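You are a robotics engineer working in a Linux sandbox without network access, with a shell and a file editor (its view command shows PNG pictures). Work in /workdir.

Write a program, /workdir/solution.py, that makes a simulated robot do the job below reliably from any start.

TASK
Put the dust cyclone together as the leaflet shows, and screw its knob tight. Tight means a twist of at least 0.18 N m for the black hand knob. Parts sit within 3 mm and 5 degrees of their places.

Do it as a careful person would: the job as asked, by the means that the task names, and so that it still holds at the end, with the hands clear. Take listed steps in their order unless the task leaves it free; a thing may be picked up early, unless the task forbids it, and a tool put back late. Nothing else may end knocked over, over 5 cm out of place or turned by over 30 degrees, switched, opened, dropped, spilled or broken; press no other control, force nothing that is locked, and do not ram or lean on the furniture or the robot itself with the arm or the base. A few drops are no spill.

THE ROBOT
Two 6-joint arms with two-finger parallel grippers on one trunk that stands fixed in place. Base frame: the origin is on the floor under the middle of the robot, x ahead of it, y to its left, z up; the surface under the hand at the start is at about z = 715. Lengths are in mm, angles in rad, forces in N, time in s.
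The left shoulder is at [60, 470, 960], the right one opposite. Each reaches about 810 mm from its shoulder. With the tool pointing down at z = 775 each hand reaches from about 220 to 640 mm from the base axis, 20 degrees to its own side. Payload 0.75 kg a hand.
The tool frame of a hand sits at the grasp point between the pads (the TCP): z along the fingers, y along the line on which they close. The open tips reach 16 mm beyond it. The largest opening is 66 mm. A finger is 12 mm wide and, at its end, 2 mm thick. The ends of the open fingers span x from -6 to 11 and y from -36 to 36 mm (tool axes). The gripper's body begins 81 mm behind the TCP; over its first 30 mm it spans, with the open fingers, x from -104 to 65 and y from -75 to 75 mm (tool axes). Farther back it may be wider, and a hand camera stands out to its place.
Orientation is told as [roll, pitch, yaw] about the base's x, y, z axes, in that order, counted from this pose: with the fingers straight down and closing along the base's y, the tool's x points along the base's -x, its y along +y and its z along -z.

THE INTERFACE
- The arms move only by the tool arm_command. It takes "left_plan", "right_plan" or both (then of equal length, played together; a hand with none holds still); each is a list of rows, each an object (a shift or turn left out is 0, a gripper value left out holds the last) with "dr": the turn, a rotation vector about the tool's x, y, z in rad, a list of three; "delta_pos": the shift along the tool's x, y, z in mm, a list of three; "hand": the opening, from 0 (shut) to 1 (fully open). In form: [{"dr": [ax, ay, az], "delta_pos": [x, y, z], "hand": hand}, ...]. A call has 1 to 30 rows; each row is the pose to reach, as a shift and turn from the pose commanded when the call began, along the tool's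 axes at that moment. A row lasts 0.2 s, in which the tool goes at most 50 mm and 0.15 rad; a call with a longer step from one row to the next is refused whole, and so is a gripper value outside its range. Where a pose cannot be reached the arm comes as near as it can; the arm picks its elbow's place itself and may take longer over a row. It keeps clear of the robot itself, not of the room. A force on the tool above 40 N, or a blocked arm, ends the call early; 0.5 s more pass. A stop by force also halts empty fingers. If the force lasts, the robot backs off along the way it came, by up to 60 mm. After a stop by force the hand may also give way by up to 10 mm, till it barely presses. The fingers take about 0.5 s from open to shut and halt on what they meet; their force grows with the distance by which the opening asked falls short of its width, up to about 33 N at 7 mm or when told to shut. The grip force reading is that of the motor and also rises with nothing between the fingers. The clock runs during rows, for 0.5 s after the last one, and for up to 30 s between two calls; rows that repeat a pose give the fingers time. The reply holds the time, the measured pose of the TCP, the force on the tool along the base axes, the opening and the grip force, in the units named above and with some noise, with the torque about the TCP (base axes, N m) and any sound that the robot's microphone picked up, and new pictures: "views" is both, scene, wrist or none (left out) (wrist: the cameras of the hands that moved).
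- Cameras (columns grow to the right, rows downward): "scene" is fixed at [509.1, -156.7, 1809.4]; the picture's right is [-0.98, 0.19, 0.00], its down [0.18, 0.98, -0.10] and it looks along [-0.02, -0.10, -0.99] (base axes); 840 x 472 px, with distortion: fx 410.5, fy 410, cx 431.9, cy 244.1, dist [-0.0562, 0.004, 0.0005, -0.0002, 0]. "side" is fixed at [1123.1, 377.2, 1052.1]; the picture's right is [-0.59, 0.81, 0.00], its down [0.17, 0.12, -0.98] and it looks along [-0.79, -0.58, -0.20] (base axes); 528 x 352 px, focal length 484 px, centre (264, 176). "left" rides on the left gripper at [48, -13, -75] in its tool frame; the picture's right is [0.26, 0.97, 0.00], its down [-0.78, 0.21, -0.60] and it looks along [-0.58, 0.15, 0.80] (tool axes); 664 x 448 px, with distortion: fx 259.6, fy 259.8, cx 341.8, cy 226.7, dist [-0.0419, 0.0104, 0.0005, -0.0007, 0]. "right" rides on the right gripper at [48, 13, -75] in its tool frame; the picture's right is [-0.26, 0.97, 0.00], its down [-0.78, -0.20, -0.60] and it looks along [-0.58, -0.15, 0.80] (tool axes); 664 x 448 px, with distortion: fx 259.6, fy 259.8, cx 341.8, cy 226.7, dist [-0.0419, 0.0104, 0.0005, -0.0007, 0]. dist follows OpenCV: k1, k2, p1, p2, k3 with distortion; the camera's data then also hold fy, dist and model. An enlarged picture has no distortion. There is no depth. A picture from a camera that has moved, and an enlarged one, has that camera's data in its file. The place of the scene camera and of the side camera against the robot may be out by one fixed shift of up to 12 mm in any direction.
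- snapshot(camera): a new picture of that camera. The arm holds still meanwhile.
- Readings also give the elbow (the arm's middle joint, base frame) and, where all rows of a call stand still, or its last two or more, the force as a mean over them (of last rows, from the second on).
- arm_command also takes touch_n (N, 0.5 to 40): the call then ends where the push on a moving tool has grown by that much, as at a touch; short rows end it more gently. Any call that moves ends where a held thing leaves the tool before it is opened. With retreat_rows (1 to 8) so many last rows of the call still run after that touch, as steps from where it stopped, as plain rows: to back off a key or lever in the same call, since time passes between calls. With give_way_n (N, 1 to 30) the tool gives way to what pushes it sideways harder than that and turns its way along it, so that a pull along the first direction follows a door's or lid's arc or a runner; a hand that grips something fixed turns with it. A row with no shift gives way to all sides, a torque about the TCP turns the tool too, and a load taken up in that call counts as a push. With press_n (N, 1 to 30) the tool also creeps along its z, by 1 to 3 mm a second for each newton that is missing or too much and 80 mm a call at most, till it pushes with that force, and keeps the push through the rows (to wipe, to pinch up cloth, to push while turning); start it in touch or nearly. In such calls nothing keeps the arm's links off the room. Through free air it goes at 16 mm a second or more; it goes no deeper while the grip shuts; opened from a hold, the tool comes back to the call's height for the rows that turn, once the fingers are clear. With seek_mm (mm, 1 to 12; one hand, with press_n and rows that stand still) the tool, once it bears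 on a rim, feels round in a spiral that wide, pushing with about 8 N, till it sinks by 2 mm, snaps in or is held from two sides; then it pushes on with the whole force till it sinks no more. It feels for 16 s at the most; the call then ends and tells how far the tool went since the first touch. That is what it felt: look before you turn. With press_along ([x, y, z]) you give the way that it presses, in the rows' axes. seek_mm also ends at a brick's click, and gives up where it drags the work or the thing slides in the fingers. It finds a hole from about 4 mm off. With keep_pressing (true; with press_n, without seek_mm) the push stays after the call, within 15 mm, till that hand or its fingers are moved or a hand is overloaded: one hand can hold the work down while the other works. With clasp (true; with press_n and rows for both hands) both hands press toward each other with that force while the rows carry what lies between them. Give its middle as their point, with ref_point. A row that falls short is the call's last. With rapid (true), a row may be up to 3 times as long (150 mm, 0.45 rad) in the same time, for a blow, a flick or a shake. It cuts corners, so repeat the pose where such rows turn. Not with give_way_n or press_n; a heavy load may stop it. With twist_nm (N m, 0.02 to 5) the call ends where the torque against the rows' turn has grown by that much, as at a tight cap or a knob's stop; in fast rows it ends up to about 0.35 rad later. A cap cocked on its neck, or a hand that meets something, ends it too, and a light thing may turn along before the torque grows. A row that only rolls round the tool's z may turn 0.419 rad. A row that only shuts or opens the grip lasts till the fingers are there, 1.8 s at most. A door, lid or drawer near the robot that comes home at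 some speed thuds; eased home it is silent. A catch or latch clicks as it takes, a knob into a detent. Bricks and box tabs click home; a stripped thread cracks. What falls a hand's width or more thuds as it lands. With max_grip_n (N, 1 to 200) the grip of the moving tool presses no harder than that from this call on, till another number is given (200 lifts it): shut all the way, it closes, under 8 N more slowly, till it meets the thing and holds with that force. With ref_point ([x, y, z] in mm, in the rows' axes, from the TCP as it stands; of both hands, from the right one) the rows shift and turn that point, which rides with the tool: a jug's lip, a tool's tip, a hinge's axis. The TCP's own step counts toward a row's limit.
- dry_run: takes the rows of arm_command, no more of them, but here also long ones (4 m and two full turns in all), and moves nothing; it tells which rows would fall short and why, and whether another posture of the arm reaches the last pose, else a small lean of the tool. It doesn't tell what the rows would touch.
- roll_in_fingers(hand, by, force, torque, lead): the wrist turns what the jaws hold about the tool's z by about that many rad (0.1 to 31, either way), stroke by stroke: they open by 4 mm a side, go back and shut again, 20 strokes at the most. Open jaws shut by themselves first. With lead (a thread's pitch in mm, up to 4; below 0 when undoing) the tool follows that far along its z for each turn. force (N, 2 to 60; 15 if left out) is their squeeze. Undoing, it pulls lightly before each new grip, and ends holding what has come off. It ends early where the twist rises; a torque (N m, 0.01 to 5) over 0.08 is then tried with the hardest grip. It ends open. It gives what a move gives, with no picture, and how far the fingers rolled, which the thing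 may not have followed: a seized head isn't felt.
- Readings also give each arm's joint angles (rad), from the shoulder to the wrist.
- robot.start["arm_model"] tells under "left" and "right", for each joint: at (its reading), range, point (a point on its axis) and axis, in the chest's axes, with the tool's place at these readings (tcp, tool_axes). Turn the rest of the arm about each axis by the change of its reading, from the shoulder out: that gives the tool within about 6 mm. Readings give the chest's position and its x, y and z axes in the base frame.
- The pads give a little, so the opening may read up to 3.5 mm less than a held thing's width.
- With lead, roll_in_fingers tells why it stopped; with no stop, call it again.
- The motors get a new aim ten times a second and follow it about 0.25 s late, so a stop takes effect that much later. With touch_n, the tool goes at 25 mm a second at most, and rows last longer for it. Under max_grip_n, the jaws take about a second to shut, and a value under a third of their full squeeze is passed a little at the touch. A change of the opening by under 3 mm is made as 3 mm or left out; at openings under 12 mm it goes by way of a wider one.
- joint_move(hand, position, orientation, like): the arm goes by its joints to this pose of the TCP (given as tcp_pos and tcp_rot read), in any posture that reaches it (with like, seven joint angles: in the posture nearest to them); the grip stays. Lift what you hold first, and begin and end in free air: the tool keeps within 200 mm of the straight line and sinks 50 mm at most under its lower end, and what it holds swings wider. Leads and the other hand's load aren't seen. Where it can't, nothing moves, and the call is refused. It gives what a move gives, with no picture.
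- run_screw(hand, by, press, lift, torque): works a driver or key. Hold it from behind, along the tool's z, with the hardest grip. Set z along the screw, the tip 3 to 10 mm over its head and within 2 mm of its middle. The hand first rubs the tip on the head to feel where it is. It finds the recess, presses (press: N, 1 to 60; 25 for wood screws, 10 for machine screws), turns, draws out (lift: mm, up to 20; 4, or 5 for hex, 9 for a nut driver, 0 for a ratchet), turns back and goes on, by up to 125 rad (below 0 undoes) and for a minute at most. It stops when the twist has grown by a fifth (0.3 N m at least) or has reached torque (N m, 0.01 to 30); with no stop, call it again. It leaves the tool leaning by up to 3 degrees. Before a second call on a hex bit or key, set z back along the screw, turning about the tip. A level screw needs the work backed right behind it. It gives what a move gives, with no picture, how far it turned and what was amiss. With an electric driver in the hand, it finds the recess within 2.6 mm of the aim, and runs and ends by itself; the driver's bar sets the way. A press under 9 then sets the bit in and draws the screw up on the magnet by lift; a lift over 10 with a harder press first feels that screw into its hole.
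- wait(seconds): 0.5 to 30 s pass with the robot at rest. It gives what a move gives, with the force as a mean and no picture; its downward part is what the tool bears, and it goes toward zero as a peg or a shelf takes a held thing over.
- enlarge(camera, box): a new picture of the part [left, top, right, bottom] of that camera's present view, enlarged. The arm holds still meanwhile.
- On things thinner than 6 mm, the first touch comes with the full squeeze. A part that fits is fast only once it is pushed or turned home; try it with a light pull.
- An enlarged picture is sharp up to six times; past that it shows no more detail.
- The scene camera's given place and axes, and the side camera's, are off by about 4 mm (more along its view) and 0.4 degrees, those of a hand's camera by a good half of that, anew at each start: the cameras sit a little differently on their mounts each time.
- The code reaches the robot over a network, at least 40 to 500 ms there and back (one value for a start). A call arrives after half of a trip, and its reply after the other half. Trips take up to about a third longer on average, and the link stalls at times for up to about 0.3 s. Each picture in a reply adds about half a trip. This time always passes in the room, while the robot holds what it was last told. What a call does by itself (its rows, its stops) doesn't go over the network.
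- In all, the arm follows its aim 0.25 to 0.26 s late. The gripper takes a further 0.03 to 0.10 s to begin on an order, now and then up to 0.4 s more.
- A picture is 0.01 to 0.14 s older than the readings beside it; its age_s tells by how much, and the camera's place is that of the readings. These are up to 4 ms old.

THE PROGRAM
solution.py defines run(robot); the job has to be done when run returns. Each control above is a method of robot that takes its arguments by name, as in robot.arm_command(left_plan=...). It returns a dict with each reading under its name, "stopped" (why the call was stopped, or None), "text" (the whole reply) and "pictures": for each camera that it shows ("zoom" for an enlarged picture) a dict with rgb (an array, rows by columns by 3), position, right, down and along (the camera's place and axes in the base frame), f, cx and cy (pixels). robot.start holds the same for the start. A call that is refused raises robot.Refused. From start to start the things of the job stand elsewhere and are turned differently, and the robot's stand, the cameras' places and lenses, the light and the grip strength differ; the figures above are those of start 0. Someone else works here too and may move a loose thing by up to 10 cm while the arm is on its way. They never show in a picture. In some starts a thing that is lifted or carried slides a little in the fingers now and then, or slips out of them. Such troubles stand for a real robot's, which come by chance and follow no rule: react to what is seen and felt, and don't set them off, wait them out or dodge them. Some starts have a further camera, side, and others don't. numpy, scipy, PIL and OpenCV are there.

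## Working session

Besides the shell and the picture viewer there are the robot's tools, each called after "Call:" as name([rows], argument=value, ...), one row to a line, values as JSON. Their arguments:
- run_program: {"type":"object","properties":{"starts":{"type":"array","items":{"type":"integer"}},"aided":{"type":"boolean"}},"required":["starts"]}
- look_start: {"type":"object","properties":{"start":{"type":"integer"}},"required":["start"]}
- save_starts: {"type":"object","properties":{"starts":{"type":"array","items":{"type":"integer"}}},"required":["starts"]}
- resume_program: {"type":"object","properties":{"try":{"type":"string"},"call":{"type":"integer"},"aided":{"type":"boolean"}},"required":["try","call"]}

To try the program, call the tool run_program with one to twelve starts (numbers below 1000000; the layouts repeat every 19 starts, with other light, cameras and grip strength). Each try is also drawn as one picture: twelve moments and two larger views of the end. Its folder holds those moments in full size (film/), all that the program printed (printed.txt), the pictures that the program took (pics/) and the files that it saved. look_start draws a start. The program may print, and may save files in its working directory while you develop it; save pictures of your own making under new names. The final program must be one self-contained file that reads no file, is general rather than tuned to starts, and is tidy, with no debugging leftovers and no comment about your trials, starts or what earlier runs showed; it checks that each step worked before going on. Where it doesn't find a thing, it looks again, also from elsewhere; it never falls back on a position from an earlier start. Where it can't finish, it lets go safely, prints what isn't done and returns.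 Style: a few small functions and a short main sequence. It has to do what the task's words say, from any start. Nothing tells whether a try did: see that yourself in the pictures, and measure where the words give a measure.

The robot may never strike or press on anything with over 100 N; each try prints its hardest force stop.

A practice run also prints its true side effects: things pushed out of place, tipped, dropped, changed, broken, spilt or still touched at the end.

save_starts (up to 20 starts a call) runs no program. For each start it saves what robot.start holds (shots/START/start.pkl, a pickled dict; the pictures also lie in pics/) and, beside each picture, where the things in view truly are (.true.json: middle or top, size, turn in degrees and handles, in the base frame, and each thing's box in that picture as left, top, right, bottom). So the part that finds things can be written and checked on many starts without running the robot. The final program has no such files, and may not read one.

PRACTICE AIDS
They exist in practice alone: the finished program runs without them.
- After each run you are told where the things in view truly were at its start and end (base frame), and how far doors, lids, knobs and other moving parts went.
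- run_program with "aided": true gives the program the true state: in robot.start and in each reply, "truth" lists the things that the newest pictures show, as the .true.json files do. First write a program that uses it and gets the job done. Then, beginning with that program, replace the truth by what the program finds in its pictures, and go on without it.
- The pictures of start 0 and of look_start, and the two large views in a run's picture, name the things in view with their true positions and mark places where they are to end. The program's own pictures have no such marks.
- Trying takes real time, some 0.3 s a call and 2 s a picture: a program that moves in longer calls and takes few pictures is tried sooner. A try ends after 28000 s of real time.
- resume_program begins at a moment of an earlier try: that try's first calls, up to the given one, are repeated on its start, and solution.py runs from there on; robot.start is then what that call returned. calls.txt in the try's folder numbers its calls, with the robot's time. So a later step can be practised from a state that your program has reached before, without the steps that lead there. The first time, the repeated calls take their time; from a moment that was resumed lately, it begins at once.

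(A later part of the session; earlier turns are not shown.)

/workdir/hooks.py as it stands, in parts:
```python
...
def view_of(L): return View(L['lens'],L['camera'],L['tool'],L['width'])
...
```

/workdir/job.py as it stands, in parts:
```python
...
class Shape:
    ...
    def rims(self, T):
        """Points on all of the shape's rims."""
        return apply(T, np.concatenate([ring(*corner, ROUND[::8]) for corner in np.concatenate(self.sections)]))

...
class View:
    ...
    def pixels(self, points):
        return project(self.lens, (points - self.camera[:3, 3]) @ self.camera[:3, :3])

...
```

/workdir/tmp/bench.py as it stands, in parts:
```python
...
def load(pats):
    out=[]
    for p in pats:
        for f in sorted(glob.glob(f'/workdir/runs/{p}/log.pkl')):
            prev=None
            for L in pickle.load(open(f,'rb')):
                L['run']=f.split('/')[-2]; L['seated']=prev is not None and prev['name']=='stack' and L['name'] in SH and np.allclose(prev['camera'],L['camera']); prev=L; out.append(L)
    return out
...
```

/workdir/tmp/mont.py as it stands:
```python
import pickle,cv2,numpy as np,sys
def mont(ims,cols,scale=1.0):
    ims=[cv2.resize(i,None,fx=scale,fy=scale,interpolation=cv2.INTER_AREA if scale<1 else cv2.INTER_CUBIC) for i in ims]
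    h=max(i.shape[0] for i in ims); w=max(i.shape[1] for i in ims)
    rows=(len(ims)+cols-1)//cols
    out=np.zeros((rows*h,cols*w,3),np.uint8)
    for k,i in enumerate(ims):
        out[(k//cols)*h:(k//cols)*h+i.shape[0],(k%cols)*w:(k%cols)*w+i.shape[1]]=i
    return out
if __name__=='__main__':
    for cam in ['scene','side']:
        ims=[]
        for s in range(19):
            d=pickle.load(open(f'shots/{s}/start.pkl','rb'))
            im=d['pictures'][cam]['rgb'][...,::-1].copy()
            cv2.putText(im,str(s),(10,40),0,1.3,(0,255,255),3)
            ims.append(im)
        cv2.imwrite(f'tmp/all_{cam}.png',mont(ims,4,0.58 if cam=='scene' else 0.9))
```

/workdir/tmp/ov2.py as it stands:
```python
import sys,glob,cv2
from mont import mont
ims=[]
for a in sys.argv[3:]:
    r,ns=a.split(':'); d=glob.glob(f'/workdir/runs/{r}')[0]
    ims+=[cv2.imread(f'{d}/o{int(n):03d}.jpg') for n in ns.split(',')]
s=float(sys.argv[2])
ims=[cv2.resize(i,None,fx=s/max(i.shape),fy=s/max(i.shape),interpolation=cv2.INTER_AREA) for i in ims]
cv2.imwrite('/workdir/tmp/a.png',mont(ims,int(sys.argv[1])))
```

View /workdir/tmp/a.png

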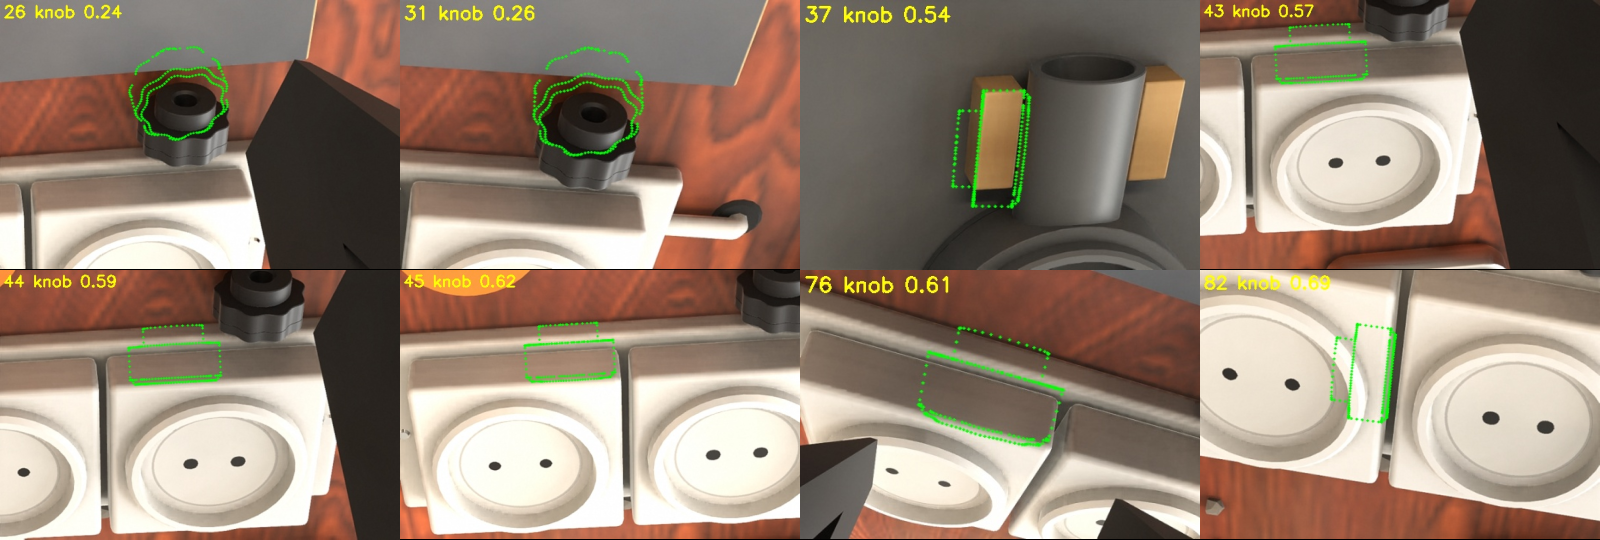

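```bash
cd /workdir && cat tmp/truth.py; python3 - <<'E'
import json,glob
for s in (9,11,13,14,16,18):
    f=sorted(glob.glob(f'/workdir/shots/{s}/pics/*scene*.true.json'))[0]
    d=json.load(open(f))
    for t in (d if isinstance(d,list) else d.get('things',d)):
        if any(k in t['name'] for k in ('cone','filter','sleeve','dome','knob')): print(s,{k:v for k,v in t.items() if k!='box'})
E
ls runs/025_start35 | grep -v -E '^o[0-9]|^cp_'; ls runs/025_start35/film
```

```text
import json,glob,numpy as np
NAMES={'orange cone':'cone','pleated filter':'filter','mesh sleeve':'sleeve','clear dome':'dome','black hand knob':'knob','cyclone foot':'foot'}
def things(s):
    out={}
    for f in sorted(glob.glob(f'/workdir/shots/{s}/**/*.true.json',recursive=True)):
        for t in json.load(open(f))['things']: out.setdefault(NAMES.get(t['name'],t['name']),t)
    return out
if __name__=='__main__':
    for s in range(19):
        T=things(s)
        print(s,' '.join(f"{k}:{tuple(int(v) for v in T[k]['centre'])}"+(f"t{T[k]['tilt']}y{T[k]['yaw']:.0f}" if T[k]['tilt'] else '') for k in ['foot','cone','filter','sleeve','dome','knob'] if k in T), 'leaf',T.get('cyclone leaflet',{}).get('centre'),T.get('cyclone leaflet',{}).get('yaw'))
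    print(things(9)['cone']); print(things(16)['knob']); print(things(9).keys())
9 {'name': 'orange cone', 'centre': [493.0, 276.0, 737.0], 'size': [54.0, 54.0, 44.0], 'yaw': 127.0, 'tilt': 73, 'foot_top_z': [699.0, 775.0]}
9 {'name': 'pleated filter', 'centre': [409.0, 101.0, 753.0], 'size': [47.0, 47.0, 52.0], 'yaw': -160.0, 'tilt': 0, 'foot_top_z': [727.0, 779.0]}
9 {'name': 'mesh sleeve', 'centre': [369.0, -189.0, 753.0], 'size': [55.0, 55.0, 52.0], 'yaw': -115.0, 'tilt': 0, 'foot_top_z': [727.0, 779.0]}
9 {'name': 'clear dome', 'centre': [490.0, -147.0, 774.0], 'size': [93.0, 93.0, 94.0], 'yaw': 12.0, 'tilt': 0, 'foot_top_z': [727.0, 821.0]}
9 {'name': 'black hand knob', 'centre': [536.0, 223.0, 737.0], 'size': [34.0, 34.0, 21.0], 'yaw': 8.0, 'tilt': 0, 'foot_top_z': [727.0, 748.0]}
11 {'name': 'orange cone', 'centre': [505.0, 83.0, 744.0], 'size': [54.0, 54.0, 44.0], 'yaw': 15.0, 'tilt': 25, 'foot_top_z': [711.0, 778.0]}
11 {'name': 'pleated filter', 'centre': [395.0, 233.0, 753.0], 'size': [47.0, 47.0, 52.0], 'yaw': 135.0, 'tilt': 0, 'foot_top_z': [727.0, 779.0]}
11 {'name': 'mesh sleeve', 'centre': [345.0, -197.0, 753.0], 'size': [55.0, 55.0, 52.0], 'yaw': -127.0, 'tilt': 0, 'foot_top_z': [727.0, 779.0]}
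11 {'name': 'clear dome', 'centre': [461.0, -136.0, 774.0], 'size': [93.0, 93.0, 94.0], 'yaw': -93.0, 'tilt': 0, 'foot_top_z': [727.0, 821.0]}
11 {'name': 'black hand knob', 'centre': [471.0, 164.0, 737.0], 'size': [34.0, 34.0, 21.0], 'yaw': 17.0, 'tilt': 0, 'foot_top_z': [727.0, 748.0]}
13 {'name': 'orange cone', 'centre': [336.0, 244.0, 737.0], 'size': [54.0, 54.0, 44.0], 'yaw': 176.0, 'tilt': 73, 'foot_top_z': [699.0, 775.0]}
13 {'name': 'pleated filter', 'centre': [428.0, 124.0, 753.0], 'size': [47.0, 47.0, 52.0], 'yaw': 40.0, 'tilt': 0, 'foot_top_z': [727.0, 779.0]}
13 {'name': 'mesh sleeve', 'centre': [372.0, -170.0, 753.0], 'size': [55.0, 55.0, 52.0], 'yaw': 67.0, 'tilt': 0, 'foot_top_z': [727.0, 779.0]}
13 {'name': 'clear dome', 'centre': [350.0, -286.0, 774.0], 'size': [93.0, 93.0, 94.0], 'yaw': 143.0, 'tilt': 0, 'foot_top_z': [727.0, 821.0]}
13 {'name': 'black hand knob', 'centre': [418.0, 19.0, 737.0], 'size': [34.0, 34.0, 21.0], 'yaw': -95.0, 'tilt': 0, 'foot_top_z': [727.0, 748.0]}
14 {'name': 'orange cone', 'centre': [368.0, 148.0, 749.0], 'size': [54.0, 54.0, 44.0], 'yaw': -78.0, 'tilt': 0, 'foot_top_z': [727.0, 771.0]}
14 {'name': 'pleated filter', 'centre': [507.0, 122.0, 748.0], 'size': [47.0, 47.0, 52.0], 'yaw': 138.0, 'tilt': 25, 'foot_top_z': [711.0, 785.0]}
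14 {'name': 'mesh sleeve', 'centre': [323.0, -214.0, 753.0], 'size': [55.0, 55.0, 52.0], 'yaw': -166.0, 'tilt': 0, 'foot_top_z': [727.0, 779.0]}
14 {'name': 'clear dome', 'centre': [427.0, -293.0, 774.0], 'size': [93.0, 93.0, 94.0], 'yaw': 14.0, 'tilt': 0, 'foot_top_z': [727.0, 821.0]}
14 {'name': 'black hand knob', 'centre': [401.0, 218.0, 725.0], 'size': [34.0, 34.0, 21.0], 'yaw': -134.0, 'tilt': 0, 'foot_top_z': [715.0, 736.0]}
16 {'name': 'orange cone', 'centre': [498.0, 42.0, 749.0], 'size': [54.0, 54.0, 44.0], 'yaw': -21.0, 'tilt': 0, 'foot_top_z': [727.0, 771.0]}
16 {'name': 'pleated filter', 'centre': [420.0, 126.0, 753.0], 'size': [47.0, 47.0, 52.0], 'yaw': 144.0, 'tilt': 0, 'foot_top_z': [727.0, 779.0]}
16 {'name': 'mesh sleeve', 'centre': [369.0, -290.0, 753.0], 'size': [55.0, 55.0, 52.0], 'yaw': 28.0, 'tilt': 0, 'foot_top_z': [727.0, 779.0]}
16 {'name': 'clear dome', 'centre': [498.0, -251.0, 774.0], 'size': [93.0, 93.0, 94.0], 'yaw': 104.0, 'tilt': 0, 'foot_top_z': [727.0, 821.0]}
16 {'name': 'black hand knob', 'centre': [559.0, 155.0, 732.0], 'size': [34.0, 34.0, 21.0], 'yaw': -90.0, 'tilt': 90, 'foot_top_z': [708.0, 756.0]}
18 {'name': 'orange cone', 'centre': [350.0, 145.0, 749.0], 'size': [54.0, 54.0, 44.0], 'yaw': -90.0, 'tilt': 0, 'foot_top_z': [727.0, 771.0]}
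18 {'name': 'pleated filter', 'centre': [432.0, 288.0, 753.0], 'size': [47.0, 47.0, 52.0], 'yaw': 69.0, 'tilt': 0, 'foot_top_z': [727.0, 779.0]}
18 {'name': 'mesh sleeve', 'centre': [326.0, 229.0, 753.0], 'size': [55.0, 55.0, 52.0], 'yaw': -37.0, 'tilt': 0, 'foot_top_z': [727.0, 779.0]}
18 {'name': 'clear dome', 'centre': [433.0, -139.0, 774.0], 'size': [93.0, 93.0, 94.0], 'yaw': -175.0, 'tilt': 0, 'foot_top_z': [727.0, 821.0]}
18 {'name': 'black hand knob', 'centre': [503.0, 98.0, 728.0], 'size': [34.0, 34.0, 21.0], 'yaw': -172.0, 'tilt': 13, 'foot_top_z': [713.0, 742.0]}
calls.txt
film
film.png
log.pkl
out.txt
pics
printed.txt
solution.py
00_0s.png
01_44s.png
02_86s.png
03_130s.png
04_187s.png
05_271s.png
06_383s.png
07_531s.png
08_749s.png
09_876s.png
10_1037s.png
11_1170s.png
```

```bash
cd /workdir && cat runs/025_start28/out.txt | cut -c1-200 | grep -n -i -E "cone|Trying|CHECK|calib" | head -70; cat tmp/plantest.py; cd tmp; python3 plantest.py 9 13 16
```

```text
1:CHECKPOINT  call 0 t 0.0
8:  calib foot [468.4 -22.9 726.8] [array([0., 0., 0., 0., 0., 0.]), array([ 0. , -0.1,  0.7, -1.2,  1.7, -0.2])] res [None, array([0. , 0. , 0.1])]
11:  calib foot [470.  -23.8 726.4] [array([0., 0., 0., 0., 0., 0.]), array([-0. ,  0.5, -0.4, -1.5,  2.3,  1.6])] res [None, array([0.5, 0.1, 0.2])]
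14:  calib foot [469.6 -23.9 726.5] [array([0., 0., 0., 0., 0., 0.]), array([ 0. ,  0.4, -0.1, -1.4,  2.2,  1.7])] res [None, array([0.6, 0.4, 0.2])]
17:  calib foot [469.9 -23.9 726.5] [array([0., 0., 0., 0., 0., 0.]), array([ 0. ,  0.4, -0.2, -1.4,  2.2,  1.7])] res [None, array([0.7, 0.3, 0.2])]
22:  calib foot [473.4 -27.1 726.6] [array([ 1. ,  0.3, -0.5, -0.7, -1.8, -0.3]), array([-0.5,  0.4, -0.2, -1.4,  2.2,  1.7])] res [array([0. , 0. , 0.1]), array([0.7, 0.3, 0.2])]
25:  calib foot [473.7 -27.3 726.4] [array([ 1.1,  0.3, -0.3, -0.8, -2. ,  0.3]), array([-0.5,  0.4, -0.2, -1.4,  2.2,  1.7])] res [array([0.4, 0.3, 0.1]), array([0.7, 0.3, 0.2])]
28:  calib foot [473.5 -26.9 725.8] [array([ 1.1,  0.2,  0. , -0.9, -2.3,  0.5]), array([-0.4,  0.5, -0.2, -1.4,  2.2,  1.7])] res [array([0.5, 0.5, 0.3]), array([0.6, 0.4, 0.2])]
31:  calib foot [473.6 -26.9 725.7] [array([ 1.1,  0.2, -0.1, -0.9, -2.2,  0.5]), array([-0.5,  0.5, -0.2, -1.4,  2.2,  1.7])] res [array([0.5, 0.5, 0.4]), array([0.6, 0.4, 0.2])]
35:  candidates cone 1 [[371.0, -197.0, 726.0], [525.0, -157.0, 726.0], [400.0, -44.0, 726.0], [400.0, 71.0, 726.0]] 0.2s
36:  [10] recog cone q=0.80 at [ 367.8 -194.2  733.7] tilt [ 0.2 -0. ] moved [-3.   2.8  8. ] in tool [ 14.3 -57.3 273.6] 0.1s
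37:  [11] recog cone q=0.49 at [ 512.2 -155.1  742.3] tilt [0.9 0.4] moved [-12.3   1.9  16.6] in tool [-135.6  -55.1  272.7] 1.7s
38:  [12] recog cone q=0.22 at [406.8 -37.5 714.7] tilt [-2.4  0.4] moved [  6.7   6.2 -11. ] in tool [-60.6  84.6 296.1] 0.2s
39:  [13] recog cone q=0.18 at [402.3  80.6 711. ] tilt [0.4 1.6] moved [  2.7   9.3 -14.7] in tool [-85.  200.2 300.6] 0.1s
52:  candidates cone 1 [[404.0, -37.0, 726.0], [487.0, 246.0, 726.0], [600.0, -76.0, 726.0], [583.0, 317.0, 726.0]] 0.2s
53:  [21] recog cone q=0.23 at [400.6 -43.5 737.6] tilt [-0.6 -2. ] moved [-3.7 -6.3 11.9] in tool [ 40.6  94.2 248.3] 0.1s
54:  [22] recog cone q=0.21 at [493.2 273.4 712.5] tilt [ 0.1 -1.4] moved [  5.9  27.3 -13.2] in tool [-83.3 395.1 310.3] 0.1s
55:  [23] recog cone q=0.25 at [604.1 -73.7 720.4] tilt [-0.5 -1.5] moved [ 4.   2.2 -5.3] in tool [-143.4   35.8  322.2] 0.1s
56:  [24] recog cone q=0.19 at [582.3 321.  726.9] tilt [ 1.4 -1. ] moved [-0.9  3.6  1.2] in tool [-178.5  429.6  323.8] 0.1s
61:  candidates cone 1 [[400.0, -12.0, 726.0], [486.0, 257.0, 726.0], [610.0, 169.0, 726.0], [608.0, 84.0, 726.0]] 0.3s
62:  [26] recog cone q=0.23 at [402.5 -15.9 717.4] tilt [1.9 2.5] moved [ 2.5 -3.8 -8.3] in tool [ -68.  -105.   300.7] 0.1s
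63:  [27] recog cone q=0.26 at [489.5 257.2 724.7] tilt [ 0.4 -1.4] moved [ 3.7  0.4 -1. ] in tool [-70.2 181.8 295.7] 0.1s
64:  [28] recog cone q=0.28 at [595.8 163.2 739.7] tilt [3.2 2.8] moved [-14.1  -5.8  14. ] in tool [-200.2  123.8  287.9] 0.1s
65:  [29] recog cone q=0.36 at [604.9  92.3 736.5] tilt [-2.   0.4] moved [-3.2  8.1 10.7] in tool [-229.7   59.   292.5] 1.7s
67:  candidates cone 1 [[403.0, -11.0, 726.0], [615.0, 92.0, 726.0], [488.0, 257.0, 726.0], [615.0, 176.0, 726.0]] 0.3s
68:  [30] recog cone q=0.27 at [405.2 -12.7 723. ] tilt [-0.7 -0.7] moved [ 1.9 -1.8 -2.7] in tool [  28.8 -119.5  271.8] 0.1s
69:  [31] recog cone q=0.24 at [596.7  87.5 734. ] tilt [1.8 0.8] moved [-17.9  -4.7   8.3] in tool [-136.2   15.   311. ] 0.1s
70:  [32] recog cone q=0.25 at [487.8 257.8 727.8] tilt [ 0.3 -3.1] moved [-0.4  1.2  2. ] in tool [ -1.3 161.6 277.1] 0.2s
71:  [33] recog cone q=0.25 at [598.8 166.3 735. ] tilt [2.1 1.2] moved [-16.1  -9.9   9.3] in tool [-124.2   92.8  306.8] 0.2s
74:  candidates cone 4 [[286.0, 168.0, 745.0], [401.0, -35.0, 726.0], [403.0, -7.0, 745.0], [392.0, -66.0, 745.0]] 3.3s
75:  [34] recog cone q=0.76 at [283.8 149.2 758.4] tilt [57.1 -0.4] moved [ -2.4 -18.8  12.9] in tool [ 10.9 296.4 249.8] 3.2s
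76:  [35] recog cone q=0.25 at [401.2 -38.6 725.3] tilt [ 2.2 -3.4] moved [-0.3 -3.2 -0.4] in tool [-52.5  84.8 288.2] 0.2s
77:  [36] recog cone q=0.24 at [413.   -7.5 736.2] tilt [ -1.1 -56.4] moved [10.2 -0.9 -9.3] in tool [-72.3 111.7 278.6] 0.1s
78:  [37] recog cone q=0.24 at [400.1 -58.  731.9] tilt [19.3 52.2] moved [  8.    7.7 -13.6] in tool [-46.8  66.  281.5] 0.1s
80:  candidates cone 4 [[405.0, -64.0, 745.0], [483.0, 256.0, 733.0], [469.0, 234.0, 745.0], [409.0, -12.0, 745.0]] 4.9s
81:  [38] recog cone q=0.53 at [407.5 -57.7 735.6] tilt [ 0.5 55.5] moved [ 2.4  6.6 -9.9] in tool [ 39.1  76.5 254.8] 1.6s
82:CHECKPOINT  call 94 t 164.6
83:Trying again: no hand reaches the cone.
84:CHECKPOINT  call 94 t 164.6
86:  candidates cone 4 [[623.0, 97.0, 733.0], [617.0, 167.0, 733.0], [407.0, -52.0, 733.0], [618.0, 71.0, 733.0]] 5.1s
87:  [39] recog cone q=0.30 at [620.7  85.2 733.5] tilt [-20.  -10.8] moved [ -2.7 -11.9   0.6] in tool [-291.1   35.8  292.3] 0.1s
88:  [40] recog cone q=0.26 at [609.6 160.5 742.7] tilt [-16.9 -13.7] moved [-7.3 -6.7  9.8] in tool [-308.6  109.9  284. ] 0.2s
89:  [41] recog cone q=0.21 at [407.2 -51.9 723.1] tilt [-10.3  22.6] moved [ 0.2  0.5 -9.9] in tool [-42.  -14.  291.8] 0.1s
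90:  [42] recog cone q=0.26 at [619.7  72.5 735.1] tilt [-25.3   5.2] moved [1.7 1.8 2.1] in tool [-285.7   24.1  290.4] 0.1s
92:  candidates cone 4 [[404.0, -62.0, 745.0], [285.0, 158.0, 745.0], [401.0, -40.0, 726.0], [285.0, 69.0, 745.0]] 4.7s
93:  [43] recog cone q=0.51 at [406.3 -57.5 738.4] tilt [ 0.5 55.7] moved [ 2.3  4.5 -7. ] in tool [-56.   63.4 274.1] 1.7s
94:  [44] recog cone q=0.65 at [285.3 163.  743.5] tilt [57.1 -0.4] moved [-0.1  5.4 -2. ] in tool [  5.4 307.5 266. ] 2.1s
95:cone left [85.1 45.2 40. ]
100:  [46] recog cone q=0.22 at [285.4 158.8 738.6] tilt [57.2  0.3] moved [ 0.1 -4.2 -4.9] in tool [25.9 -4.1 99.4] 0.1s
101:Trying again: the cone is no longer where it was.
102:CHECKPOINT  call 117 t 221.2
105:  candidates cone 4 [[427.0, 235.0, 745.0], [619.0, 190.0, 733.0], [612.0, 152.0, 733.0], [618.0, 227.0, 745.0]] 3.2s
106:  [47] recog cone q=0.41 at [438.6 241.7 724.3] tilt [ 0.2 56. ] moved [ 11.8   6.6 -21.2] in tool [-108.5  117.5  288.2] 1.7s
107:  [48] recog cone q=0.26 at [626.4 188.9 724.5] tilt [-17.9 -12.8] moved [ 7.3 -1.1 -8.4] in tool [-302.1  127.1  264.3] 0.1s
108:  [49] recog cone q=0.22 at [627.9 159.7 721.2] tilt [-11.   21.7] moved [ 16.3   7.8 -11.8] in tool [-313.2  100.   266.2] 0.2s
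109:  [50] recog cone q=0.56 at [607.9 226.  755.5] tilt [ 1.3 55.8] moved [-10.  -1.  10.] in tool [-269.3  156.6  237.4] 1.5s
112:  candidates cone 4 [[407.0, -62.0, 745.0], [286.0, 158.0, 745.0], [395.0, -44.0, 733.0], [401.0, -8.0, 745.0]] 3.5s
113:  [51] recog cone q=0.50 at [405.6 -58.  741.6] tilt [ 0.6 55.7] moved [-1.5  4.5 -3.8] in tool [-52.6  64.1 273.3] 1.8s
114:  [52] recog cone q=0.43 at [285.2 152.2 755.6] tilt [56.9 -0.2] moved [-1.2 -6.  10.1] in tool [ 10.8 297.3 255.9] 1.7s
115:  [53] recog cone q=0.22 at [396.4 -43.4 731.3] tilt [10.5 21.4] moved [ 1.4  0.7 -1.7] in tool [-46.1  79.8 283.8] 0.1s
116:  [54] recog cone q=0.24 at [411.7  -3.2 732.9] tilt [  0.2 -55.7] moved [ 10.4   4.9 -12.6] in tool [-71.  114.8 283.9] 0.1s
118:  candidates cone 4 [[406.0, -64.0, 745.0], [482.0, 255.0, 733.0], [469.0, 234.0, 745.0], [406.0, -40.0, 745.0]] 2.9s
119:  [55] recog cone q=0.53 at [407.6 -57.7 735.3] tilt [ 0.5 55.5] moved [  1.8   6.4 -10.2] in tool [ 39.2  76.7 254.9] 1.6s
120:Trying again: no hand reaches the cone.
121:CHECKPOINT  call 138 t 259.7
123:  candidates cone 4 [[624.0, 97.0, 733.0], [393.0, -40.0, 733.0], [617.0, 167.0, 733.0], [646.0, 118.0, 745.0]] 4.3s
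124:  [56] recog cone q=0.30 at [619.8  85.2 734.9] tilt [-20.2 -11.8] moved [ -4.2 -12.    2. ] in tool [-291.1   41.5  287.1] 0.1s
125:  [57] recog cone q=0.25 at [394.8 -39.  730.2] tilt [11.4 21.2] moved [ 1.9  1.  -2.8] in tool [-36.3   7.4 281.7] 0.1s
126:  [58] recog cone q=0.30 at [621.8 166.  733.6] tilt [-20.  -12.3] moved [ 4.9 -1.2  0.7] in tool [-322.1  115.8  289.7] 0.1s
127:  [59] recog cone q=0.31 at [650.5 124.4 725.3] tilt [-29.4 -41.2] moved [  4.4   6.5 -20.2] in tool [-333.4   66.5  298.6] 1.7s
import sys,pickle,time; sys.path.insert(0,'/workdir'); sys.path.insert(0,'/workdir/tmp')
from job import *
from truth import things
class R: pass
np.set_printoptions(suppress=True,precision=0)
LEAN={(9,'cone'):(73,0),(13,'cone'):(73,85),(11,'cone'):(25,0),(14,'filter'):(25,0),(16,'knob'):(90,0),(18,'knob'):(13,0)}
for s in [int(a) for a in sys.argv[1:]] or range(19):
    r=R(); r.start=pickle.load(open(f'shots/{s}/start.pkl','rb')); J=Job(r); th=things(s)
    J.foot.pose=pose(np.r_[np.add(th['foot']['centre'][:2],[19.5,0]),BOARD]); J.middle=J.foot.pose[:3,3]; J.foot.lost=False
    for p in J.parts:
        t,a=np.radians(LEAN.get((s,p.name),(0,0)))
        p.lost=False; p.pose=pose(th[p.name]['centre'],t*np.array([-np.sin(a),np.cos(a),0]))@pose(-p.shape.height/2*Z)
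    out=[]; t0=time.time()
    for p in list(J.parts):
        try:
            arm,there,here=J.plan(p)
            if here is None:
                J.arm=arm; arm.part=p; p.lost=True; arm.held=between(there,p.pose); T=J.free_place(); out.append(f'{p.name}:RELAY {arm.side[0]} pick lean {180-np.degrees(lean(there)):.0f} to {T[:3,3]} lean {180-np.degrees(lean(T)):.0f} residual {np.degrees(lean(T@arm.held)):.0f} q{arm.inverse(T)*57.3}')
                p.pose=pose(np.r_[(T@arm.held)[:2,3],BOARD]); arm,there,here=J.plan(p)
            out.append(f'{p.name[:3]}:{arm.side[0]} {180-np.degrees(lean(there)):.0f}/{180-np.degrees(lean(here)):.0f}')
        except (Failure,Trouble) as e: out.append(p.name+':'+str(e))
        p.seated=True; J.foot.shape=stack_shape([q for q in J.parts if q.seated])
    print(s,out,f'{time.time()-t0:.1f}')Traceback (most recent call last):
  File "/workdir/tmp/plantest.py", line 8, in <module>
    r=R(); r.start=pickle.load(open(f'shots/{s}/start.pkl','rb')); J=Job(r); th=things(s)
                               ~~~~^^^^^^^^^^^^^^^^^^^^^^^^^^^^^
FileNotFoundError: [Errno 2] No such file or directory: 'shots/9/start.pkl'
```

```bash
cd /workdir && python3 tmp/plantest.py 9 13 16 11 14 18; cd tmp;  python3 ov2.py 5 320 025_start28:10,11,22,27,34,38,44,47,50,32
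```

```text
9 ['cone:RELAY l pick lean 29 to [452. 200. 775.] lean 50 residual 0 q[  17.   54.   74.   46.   81. -133.]', 'con:l 25/25', 'fil:l 25/25', 'sle:r 15/15', 'dom:r 20/20', 'kno:l 20/20'] 8.9
13 ['con:l 53/20', 'fil:l 20/20', 'sle:r 0/0', 'dom:r 5/5', 'kno:l 15/15'] 6.5
16 ['con:r 30/30', 'fil:l 30/30', 'sle:r 10/10', 'dom:r 10/10', 'knob:RELAY l pick lean 10 to [491. 152. 752.] lean 57 residual 43 q[  18.   60.   72.   63.   70. -127.]', 'kno:l 30/30'] 8.8
11 ['con:l 7/30', 'fil:l 15/15', 'sle:r 10/10', 'dom:r 15/15', 'kno:l 15/15'] 6.6
14 ['con:l 25/25', 'fil:l 0/25', 'sle:r 0/0', 'dom:r 10/10', 'kno:l 25/25'] 6.4
18 ['con:l 10/10', 'fil:l 5/5', 'sle:l 5/5', 'dom:r 20/20', 'knob:RELAY l pick lean 52 to [442. 251. 749.] lean 57 residual 3 q[   9.   54.   85.   54.   77. -142.]', 'kno:l 5/5'] 8.4
```

View /workdir/tmp/a.png

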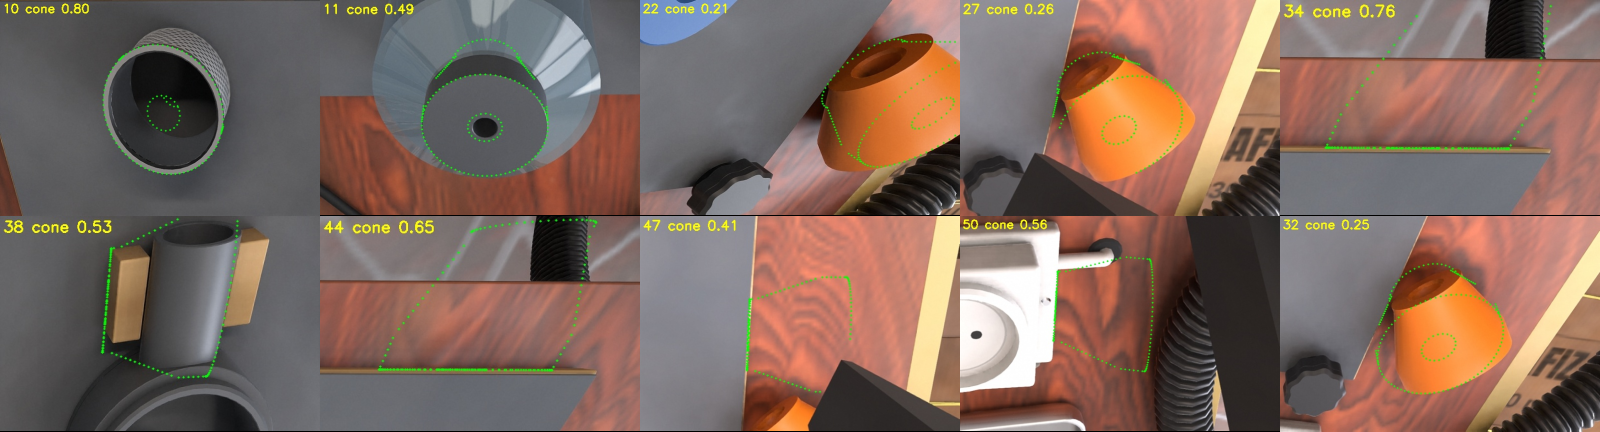

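```bash
cd /workdir && grep -h -E "locate (stack|foot)" runs/025_start25/out.txt runs/025_start35/out.txt | cut -c1-150 | head -50; cat tmp/c2.py
```

```text
  [2] locate foot q=0.74 at [476.8  27.3 726.1] tilt [-0.8  0.8] moved [-1.8  2.9  0.4] in tool [ -1.3  -1.6 231.9] 4.0s
  [3] locate foot q=0.76 at [470.9  35.1 727.2] tilt [ 0.3 -0.4] moved [-0.7  2.4  0.2] in tool [  5.   -6.5 225.8] 1.4s
  [4] locate foot q=0.78 at [472.3  30.1 726.4] tilt [-0.3  0.1] moved [ 0.7 -2.3 -0. ] in tool [ 10.9  -4.  231.2] 1.3s
  [5] locate foot q=0.73 at [472.5  32.6 725.8] tilt [-0.2 -0.1] moved [0.5 0.3 0.1] in tool [  0.2  -5.5 235.1] 1.3s
  [6] locate foot q=0.66 at [479.5  23.1 729.5] tilt [-1.6  0.8] moved [ 7.5 -9.4  3.9] in tool [-19.6  -0.5 233.4] 5.2s
  [7] locate foot q=0.72 at [471.9  30.5 727.1] tilt [-0.5  0.7] moved [ 0.5 -2.2  1.6] in tool [ 12.    1.  230.3] 1.7s
  [8] locate foot q=0.70 at [467.1  34.3 724.2] tilt [0.2 0.1] moved [-2.7  0.2 -1.1] in tool [ 12.8   2.6 234.9] 1.7s
  [9] locate foot q=0.72 at [471.5  32.6 724.6] tilt [0.1 0.3] moved [ 0.2 -0.4 -0.1] in tool [ -6.7   2.  239. ] 1.4s
  [24] locate stack q=0.65 at [471.7  33.2 724.6] tilt [0. 0.] moved [ 0.3  0.2 -0.1] in tool [ 51.8  -1.1 190.3] 0.5s
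  [31] locate stack q=0.63 at [471.9  32.9 724.6] tilt [-0.  0.] moved [ 0.1 -0.2 -0. ] in tool [ 47.3  -1.6 188.8] 0.3s
  [38] locate stack q=0.48 at [470.5  35.1 724.5] tilt [-0.  0.] moved [-1.4  2.2 -0.1] in tool [ 73.7   4.7 157.7] 0.4s
  [46] locate stack q=0.39 at [471.   35.4 724.5] tilt [-0.  0.] moved [ 0.5  0.3 -0. ] in tool [ 85.8  -0.3 150.9] 0.4s
  [84] locate stack q=0.40 at [471.2  35.6 724.2] tilt [-0.  0.] moved [ 1.1  2.5 -0.4] in tool [ 78.1   1.3 148.1] 0.4s
  [122] locate stack q=0.40 at [471.   35.7 724.8] tilt [-0.  0.] moved [0.7 2.5 0.2] in tool [ 78.7   0.  148.7] 0.5s
  [160] locate stack q=0.39 at [472.4  36.  723.2] tilt [ 0. -0.] moved [ 2.3  3.  -1.6] in tool [ 78.8   2.  148.5] 0.4s
  [198] locate stack q=0.44 at [471.1  35.6 725.4] tilt [-0.  0.] moved [0.9 2.4 0.6] in tool [ 77.1   2.1 143.8] 0.4s
  [203] locate stack q=0.46 at [471.   35.6 725.5] tilt [0. 0.] moved [-0.1  0.1  0.1] in tool [ 83.7   1.1 145. ] 0.4s
  [210] locate stack q=0.66 at [472.2  34.6 724.9] tilt [0. 0.] moved [ 1.2 -1.  -0.6] in tool [ 25.5  -2.2 163.4] 0.2s
  [217] locate stack q=0.57 at [473.3  33.7 725.6] tilt [0. 0.] moved [ 1.1 -0.9  0.7] in tool [  5.6  -0.3 187. ] 0.2s
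  [2] locate foot q=0.76 at [479.4 -85.1 721.8] tilt [-0.2  2.9] moved [-6.9 15.6 -4.3] in tool [ -8.8   2.2 238.4] 4.7s
  [3] locate foot q=0.76 at [476.7 -64.5 725.7] tilt [1.2 0.3] moved [-2.5 -0.9 -1.5] in tool [ 13.9  -8.4 230.8] 1.5s
  [4] locate foot q=0.78 at [476.8 -58.  727.6] tilt [-0.4 -0.7] moved [-0.6  2.5  0.1] in tool [ 14.8  -4.2 232.4] 1.6s
  [5] locate foot q=0.73 at [473.7 -61.7 727.2] tilt [-0.1  0.2] moved [-0.3 -0.6 -0.1] in tool [ -5.7  -8.  238.9] 1.2s
  [6] locate foot q=0.72 at [465.5 -70.  725.7] tilt [2.5 1.3] moved [-7.9 -8.8 -1.7] in tool [ -4.2 -10.9 234.6] 4.6s
  [7] locate foot q=0.78 at [479.8 -65.  727.6] tilt [-0.3 -0.2] moved [2.  0.7 0.2] in tool [  5.4   5.9 230. ] 2.3s
  [8] locate foot q=0.69 at [476.4 -68.  728. ] tilt [0.3 0.5] moved [-1.7 -2.   0.9] in tool [  6.2   4.9 230.7] 1.7s
  [9] locate foot q=0.73 at [478.2 -66.1 726. ] tilt [-0.1  0.2] moved [ 0.3 -0.5 -0.5] in tool [  3.5   4.7 237.3] 1.3s
  [46] locate stack q=0.73 at [478.8 -65.5 725.8] tilt [-0. -0.] moved [ 1.1  0.  -0.6] in tool [ 94.7  -0.2 168.3] 0.3s
  [53] locate stack q=0.73 at [475.5 -61.7 726.3] tilt [-0. -0.] moved [-3.3  3.8  0.4] in tool [101.6  -0.4 167. ] 0.3s
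  [60] locate stack q=0.50 at [475.1 -62.2 726.6] tilt [-0. -0.] moved [-0.4 -0.5  0.4] in tool [-26.8  -2.9 164.3] 0.5s
  [67] locate stack q=0.42 at [474.3 -59.9 726.2] tilt [-0.  0.] moved [-0.8  2.3 -0.4] in tool [ 46.1   0.2 170.3] 0.5s
  [69] locate stack q=0.43 at [474.5 -60.1 726. ] tilt [-0.  0.] moved [-0.8  1.5 -0.8] in tool [ 43.6   3.9 163.7] 0.5s
import sys,pickle,glob; sys.path.insert(0,'/workdir')
from job import *
import hooks
from mont import mont
np.set_printoptions(suppress=True,precision=1)
ps=make_parts()
def raised(loops, by): return [np.array(loop) + np.array([0, by, 0])[:len(loop[0])] for loop in loops]
full=stack_shape(ps[:4]); n=len(full.sections)
b=stack_shape(ps[3:4])
OUT=[[(0,0),(46,0),(46,33),(46,101),(24,113),(24,127),(3.9,127),(3.9,137.4,1),(3,140),(0,140)]]
c=Shape(OUT)
ims=[]
for f in sorted(glob.glob('runs/02[0-2]*/log.pkl')):
    for l in pickle.load(open(f,'rb')):
        if l['name']=='stack' and l.get('sections')==n:
            v=hooks.view_of(l); out=[]
            for s in (full,b,c):
                q,T=locate(v,s,l['T0'],8,upright=True); out.append(f'{q:.2f} {T[:3,3]}')
            print(f[5:17],l['n'],out); ims.append(cv2.resize(hooks.overlay(v,c,T,f'{q:.2f}'),(400,400)))
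cv2.imwrite('tmp/a.png',mont(ims[:8],4))
```

```bash
cd /workdir/tmp;  python3 ov2.py 3 520 025_start25:31,38,46,203 025_start35:60,67
```

```text
(no output)
```

View /workdir/tmp/a.png

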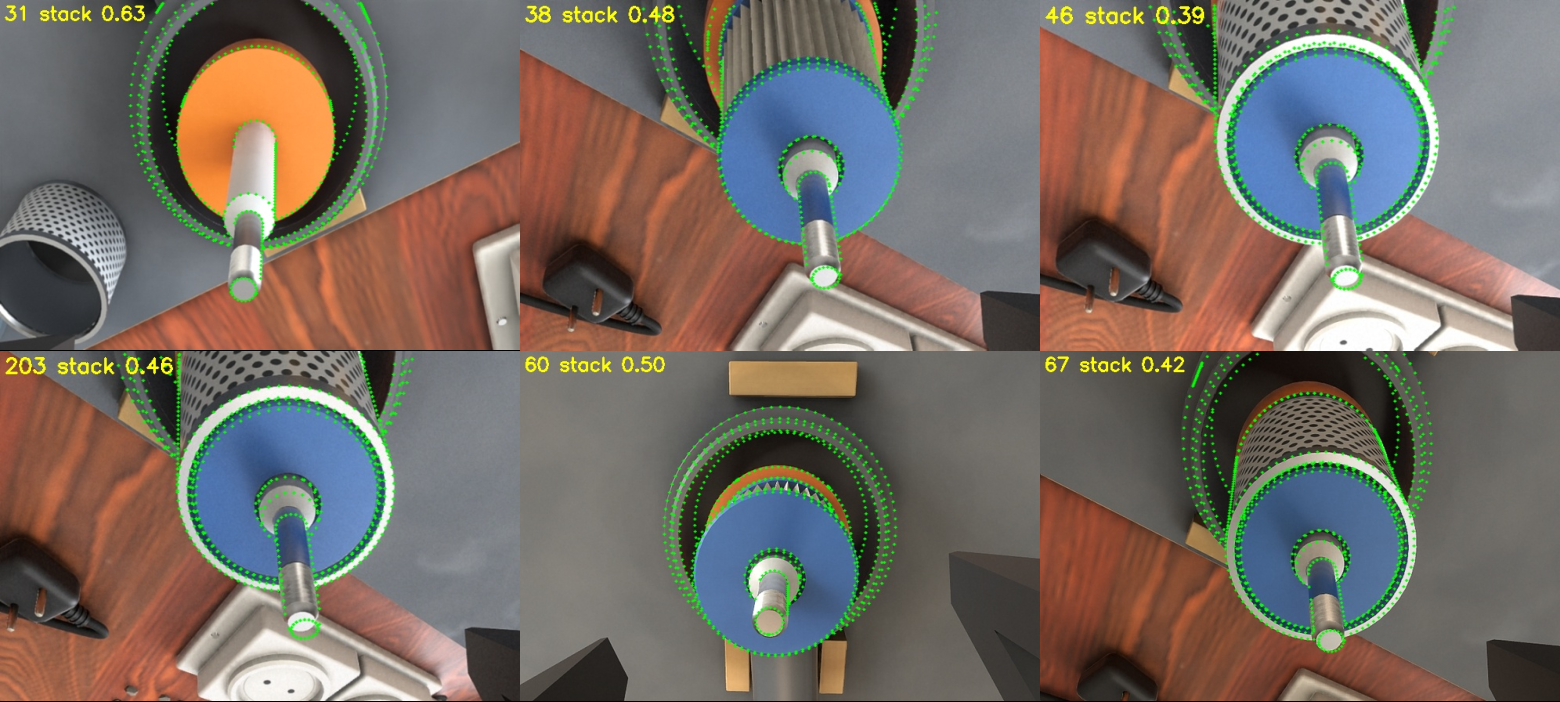

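```bash
cd /workdir && nproc && free -g | head -2 && ls -la runs/02*/log.pkl | awk '{print $5/1e6, $9}' && cat > tmp/col.py <<'E'
import sys,pickle,glob; sys.path.insert(0,'/workdir')
from job import *
import job,hooks
np.set_printoptions(suppress=True,precision=2)
out={}
for f in sorted(glob.glob('runs/02[0-5]*/log.pkl')):
    for l in pickle.load(open(f,'rb')):
        if l['name'] in ('cone','filter','sleeve','knob','dome') and l['q']>.55:
            v=hooks.view_of(l); sh=getattr(job,l['name'].upper())
            m=np.zeros(v.free.shape,np.uint8); cv2.fillConvexPoly(m,cv2.convexHull(np.int32(v.pixels(sh.rims(l['T'])))),1)
            m=cv2.erode(m,np.ones((5,5),np.uint8))&v.free
            px=v.rgb[m>0]
            if len(px)<50: continue
            lg=np.log(px+10)
            out.setdefault(l['name'],[]).append((f[5:17],l['n'],l['q'],np.median(px,0),np.median(lg[:,0]-lg[:,2]),np.median(lg[:,1]-lg[:,2]),np.median(px.mean(1))))
for k,v in out.items():
    print(k,len(v))
    runs=sorted(set(x[0] for x in v))
    for r in runs:
        w=[x for x in v if x[0]==r]; a=np.array([x[4:] for x in w])
        print('  ',r,len(w),'r-b',a[:,0].min().round(2),np.median(a[:,0]).round(2),a[:,0].max().round(2),'g-b',a[:,1].min().round(2),a[:,1].max().round(2),'bright',a[:,2].min().round(),np.median(a[:,2]).round(),a[:,2].max().round())
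E
python3 tmp/col.py
```

```text
2
               total        used        free      shared  buff/cache   available
Mem:               3           0           3           0           0           3
51.7229 runs/020_start10/log.pkl
24.0852 runs/020_start17/log.pkl
16.061 runs/020_start3/log.pkl
32.9999 runs/020_start5/log.pkl
32.9995 runs/020_start6/log.pkl
45.4811 runs/020_start7/log.pkl
166.392 runs/021_start19/log.pkl
111.723 runs/021_start22/log.pkl
44.9045 runs/021_start25/log.pkl
17.3566 runs/022_start22/log.pkl
230.151 runs/025_start25/log.pkl
128.13 runs/025_start28/log.pkl
74.8621 runs/025_start32/log.pkl
147.49 runs/025_start35/log.pkl
76.6178 runs/025_start37/log.pkl
10.8937 runs/026_start28/log.pkl
5e-06 runs/027_start28/log.pkl
cone 108
   020_start10/ 8 r-b 1.11 1.29 1.39 g-b 0.55 0.81 bright 62.0 79.0 141.0
   020_start17/ 6 r-b 1.42 1.56 1.58 g-b 0.82 0.94 bright 97.0 112.0 131.0
   020_start5/l 7 r-b 1.34 1.54 1.59 g-b 0.76 0.97 bright 99.0 114.0 128.0
   020_start6/l 8 r-b 0.63 1.19 1.4 g-b 0.28 0.83 bright 90.0 140.0 175.0
   020_start7/l 7 r-b 1.33 1.53 1.59 g-b 0.77 0.98 bright 99.0 106.0 138.0
   021_start19/ 8 r-b 0.97 1.12 1.2 g-b 0.48 0.71 bright 115.0 145.0 150.0
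   021_start22/ 10 r-b -0.03 1.38 1.4 g-b -0.04 0.85 bright 47.0 126.0 172.0
   021_start25/ 8 r-b 0.37 1.24 1.39 g-b 0.24 0.81 bright 114.0 153.0 216.0
   025_start25/ 7 r-b 0.39 0.68 1.41 g-b 0.25 0.83 bright 126.0 185.0 214.0
   025_start28/ 13 r-b 0.0 1.28 1.52 g-b 0.0 0.91 bright 43.0 126.0 153.0
   025_start32/ 9 r-b 0.03 1.54 1.63 g-b 0.01 0.99 bright 39.0 109.0 132.0
   025_start35/ 8 r-b 0.11 1.35 1.48 g-b 0.07 0.86 bright 50.0 110.0 168.0
   025_start37/ 9 r-b 0.89 1.55 1.6 g-b 0.44 0.95 bright 90.0 124.0 170.0
filter 68
   020_start10/ 3 r-b -0.52 -0.52 -0.32 g-b -0.31 -0.2 bright 77.0 85.0 97.0
   020_start5/l 1 r-b -0.71 -0.71 -0.71 g-b -0.37 -0.37 bright 121.0 121.0 121.0
   020_start6/l 3 r-b -0.85 -0.77 -0.73 g-b -0.41 -0.38 bright 84.0 86.0 121.0
   021_start19/ 8 r-b -0.8 -0.74 -0.57 g-b -0.39 -0.29 bright 85.0 102.0 119.0
   021_start22/ 9 r-b -0.84 -0.56 0.0 g-b -0.42 -0.05 bright 73.0 105.0 128.0
   021_start25/ 9 r-b -0.87 -0.75 0.14 g-b -0.42 0.09 bright 96.0 112.0 135.0
   025_start25/ 7 r-b -0.86 -0.79 -0.68 g-b -0.41 -0.36 bright 97.0 122.0 141.0
   025_start28/ 7 r-b -0.83 -0.55 0.04 g-b -0.43 -0.01 bright 101.0 124.0 162.0
   025_start32/ 7 r-b -0.74 -0.55 -0.3 g-b -0.37 -0.19 bright 86.0 98.0 114.0
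   025_start35/ 7 r-b -0.78 0.02 0.15 g-b -0.38 0.09 bright 87.0 115.0 161.0
   025_start37/ 7 r-b -0.79 -0.76 -0.59 g-b -0.39 -0.31 bright 72.0 90.0 120.0
dome 79
   020_start10/ 3 r-b -0.11 -0.1 -0.1 g-b -0.05 -0.05 bright 101.0 110.0 110.0
   020_start7/l 1 r-b -0.06 -0.06 -0.06 g-b -0.02 -0.02 bright 104.0 104.0 104.0
   021_start19/ 13 r-b -0.14 -0.13 -0.07 g-b -0.03 -0.01 bright 105.0 124.0 141.0
   021_start22/ 13 r-b -0.12 -0.06 0.48 g-b -0.06 0.13 bright 60.0 117.0 122.0
   021_start25/ 1 r-b -0.15 -0.15 -0.15 g-b -0.05 -0.05 bright 122.0 122.0 122.0
   022_start22/ 9 r-b -0.09 -0.06 -0.06 g-b -0.05 -0.04 bright 112.0 118.0 124.0
   025_start25/ 11 r-b -0.16 -0.16 -0.07 g-b -0.06 -0.04 bright 111.0 134.0 154.0
   025_start28/ 7 r-b -0.14 -0.12 -0.08 g-b -0.06 -0.04 bright 99.0 105.0 115.0
   025_start32/ 7 r-b -0.07 -0.01 0.0 g-b -0.01 0.01 bright 113.0 121.0 129.0
   025_start35/ 7 r-b -0.04 -0.0 0.03 g-b 0.02 0.04 bright 98.0 104.0 115.0
   025_start37/ 7 r-b -0.11 -0.1 -0.07 g-b -0.02 0.0 bright 99.0 109.0 119.0
sleeve 63
   020_start5/l 1 r-b 0.0 0.0 0.0 g-b 0.0 0.0 bright 42.0 42.0 42.0
   020_start7/l 1 r-b 0.04 0.04 0.04 g-b 0.0 0.0 bright 41.0 41.0 41.0
   021_start19/ 10 r-b -0.66 0.0 0.12 g-b -0.34 0.05 bright 35.0 69.0 122.0
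   021_start22/ 9 r-b -0.7 -0.05 0.01 g-b -0.39 -0.02 bright 45.0 72.0 106.0
   021_start25/ 5 r-b -0.06 -0.03 0.14 g-b -0.03 0.09 bright 62.0 76.0 109.0
   025_start25/ 8 r-b -0.52 -0.02 0.05 g-b -0.3 0.02 bright 62.0 84.0 144.0
   025_start28/ 7 r-b -0.62 -0.02 0.07 g-b -0.34 0.01 bright 45.0 58.0 123.0
   025_start32/ 8 r-b -0.6 0.04 0.14 g-b -0.33 0.05 bright 41.0 57.0 118.0
   025_start35/ 7 r-b -0.59 0.09 0.11 g-b -0.31 0.07 bright 41.0 50.0 113.0
   025_start37/ 7 r-b -0.73 0.09 0.11 g-b -0.36 0.05 bright 35.0 52.0 96.0
knob 143
   021_start19/ 2 r-b 0.0 0.04 0.09 g-b 0.01 0.05 bright 41.0 60.0 78.0
   021_start22/ 1 r-b 0.05 0.05 0.05 g-b 0.0 0.0 bright 67.0 67.0 67.0
   021_start25/ 1 r-b -0.02 -0.02 -0.02 g-b -0.01 -0.01 bright 118.0 118.0 118.0
   022_start22/ 25 r-b 0.03 0.04 0.12 g-b -0.02 0.03 bright 36.0 59.0 74.0
   025_start25/ 19 r-b -0.02 -0.01 0.01 g-b -0.01 0.0 bright 43.0 57.0 105.0
   025_start28/ 34 r-b -0.02 0.01 0.1 g-b -0.04 0.04 bright 41.0 64.0 89.0
   025_start32/ 18 r-b 0.08 0.13 0.19 g-b 0.03 0.09 bright 38.0 66.0 93.0
   025_start35/ 21 r-b 0.11 0.28 0.71 g-b 0.07 0.44 bright 91.0 116.0 226.0
   025_start37/ 22 r-b 0.07 0.08 0.15 g-b 0.03 0.07 bright 16.0 40.0 68.0
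```

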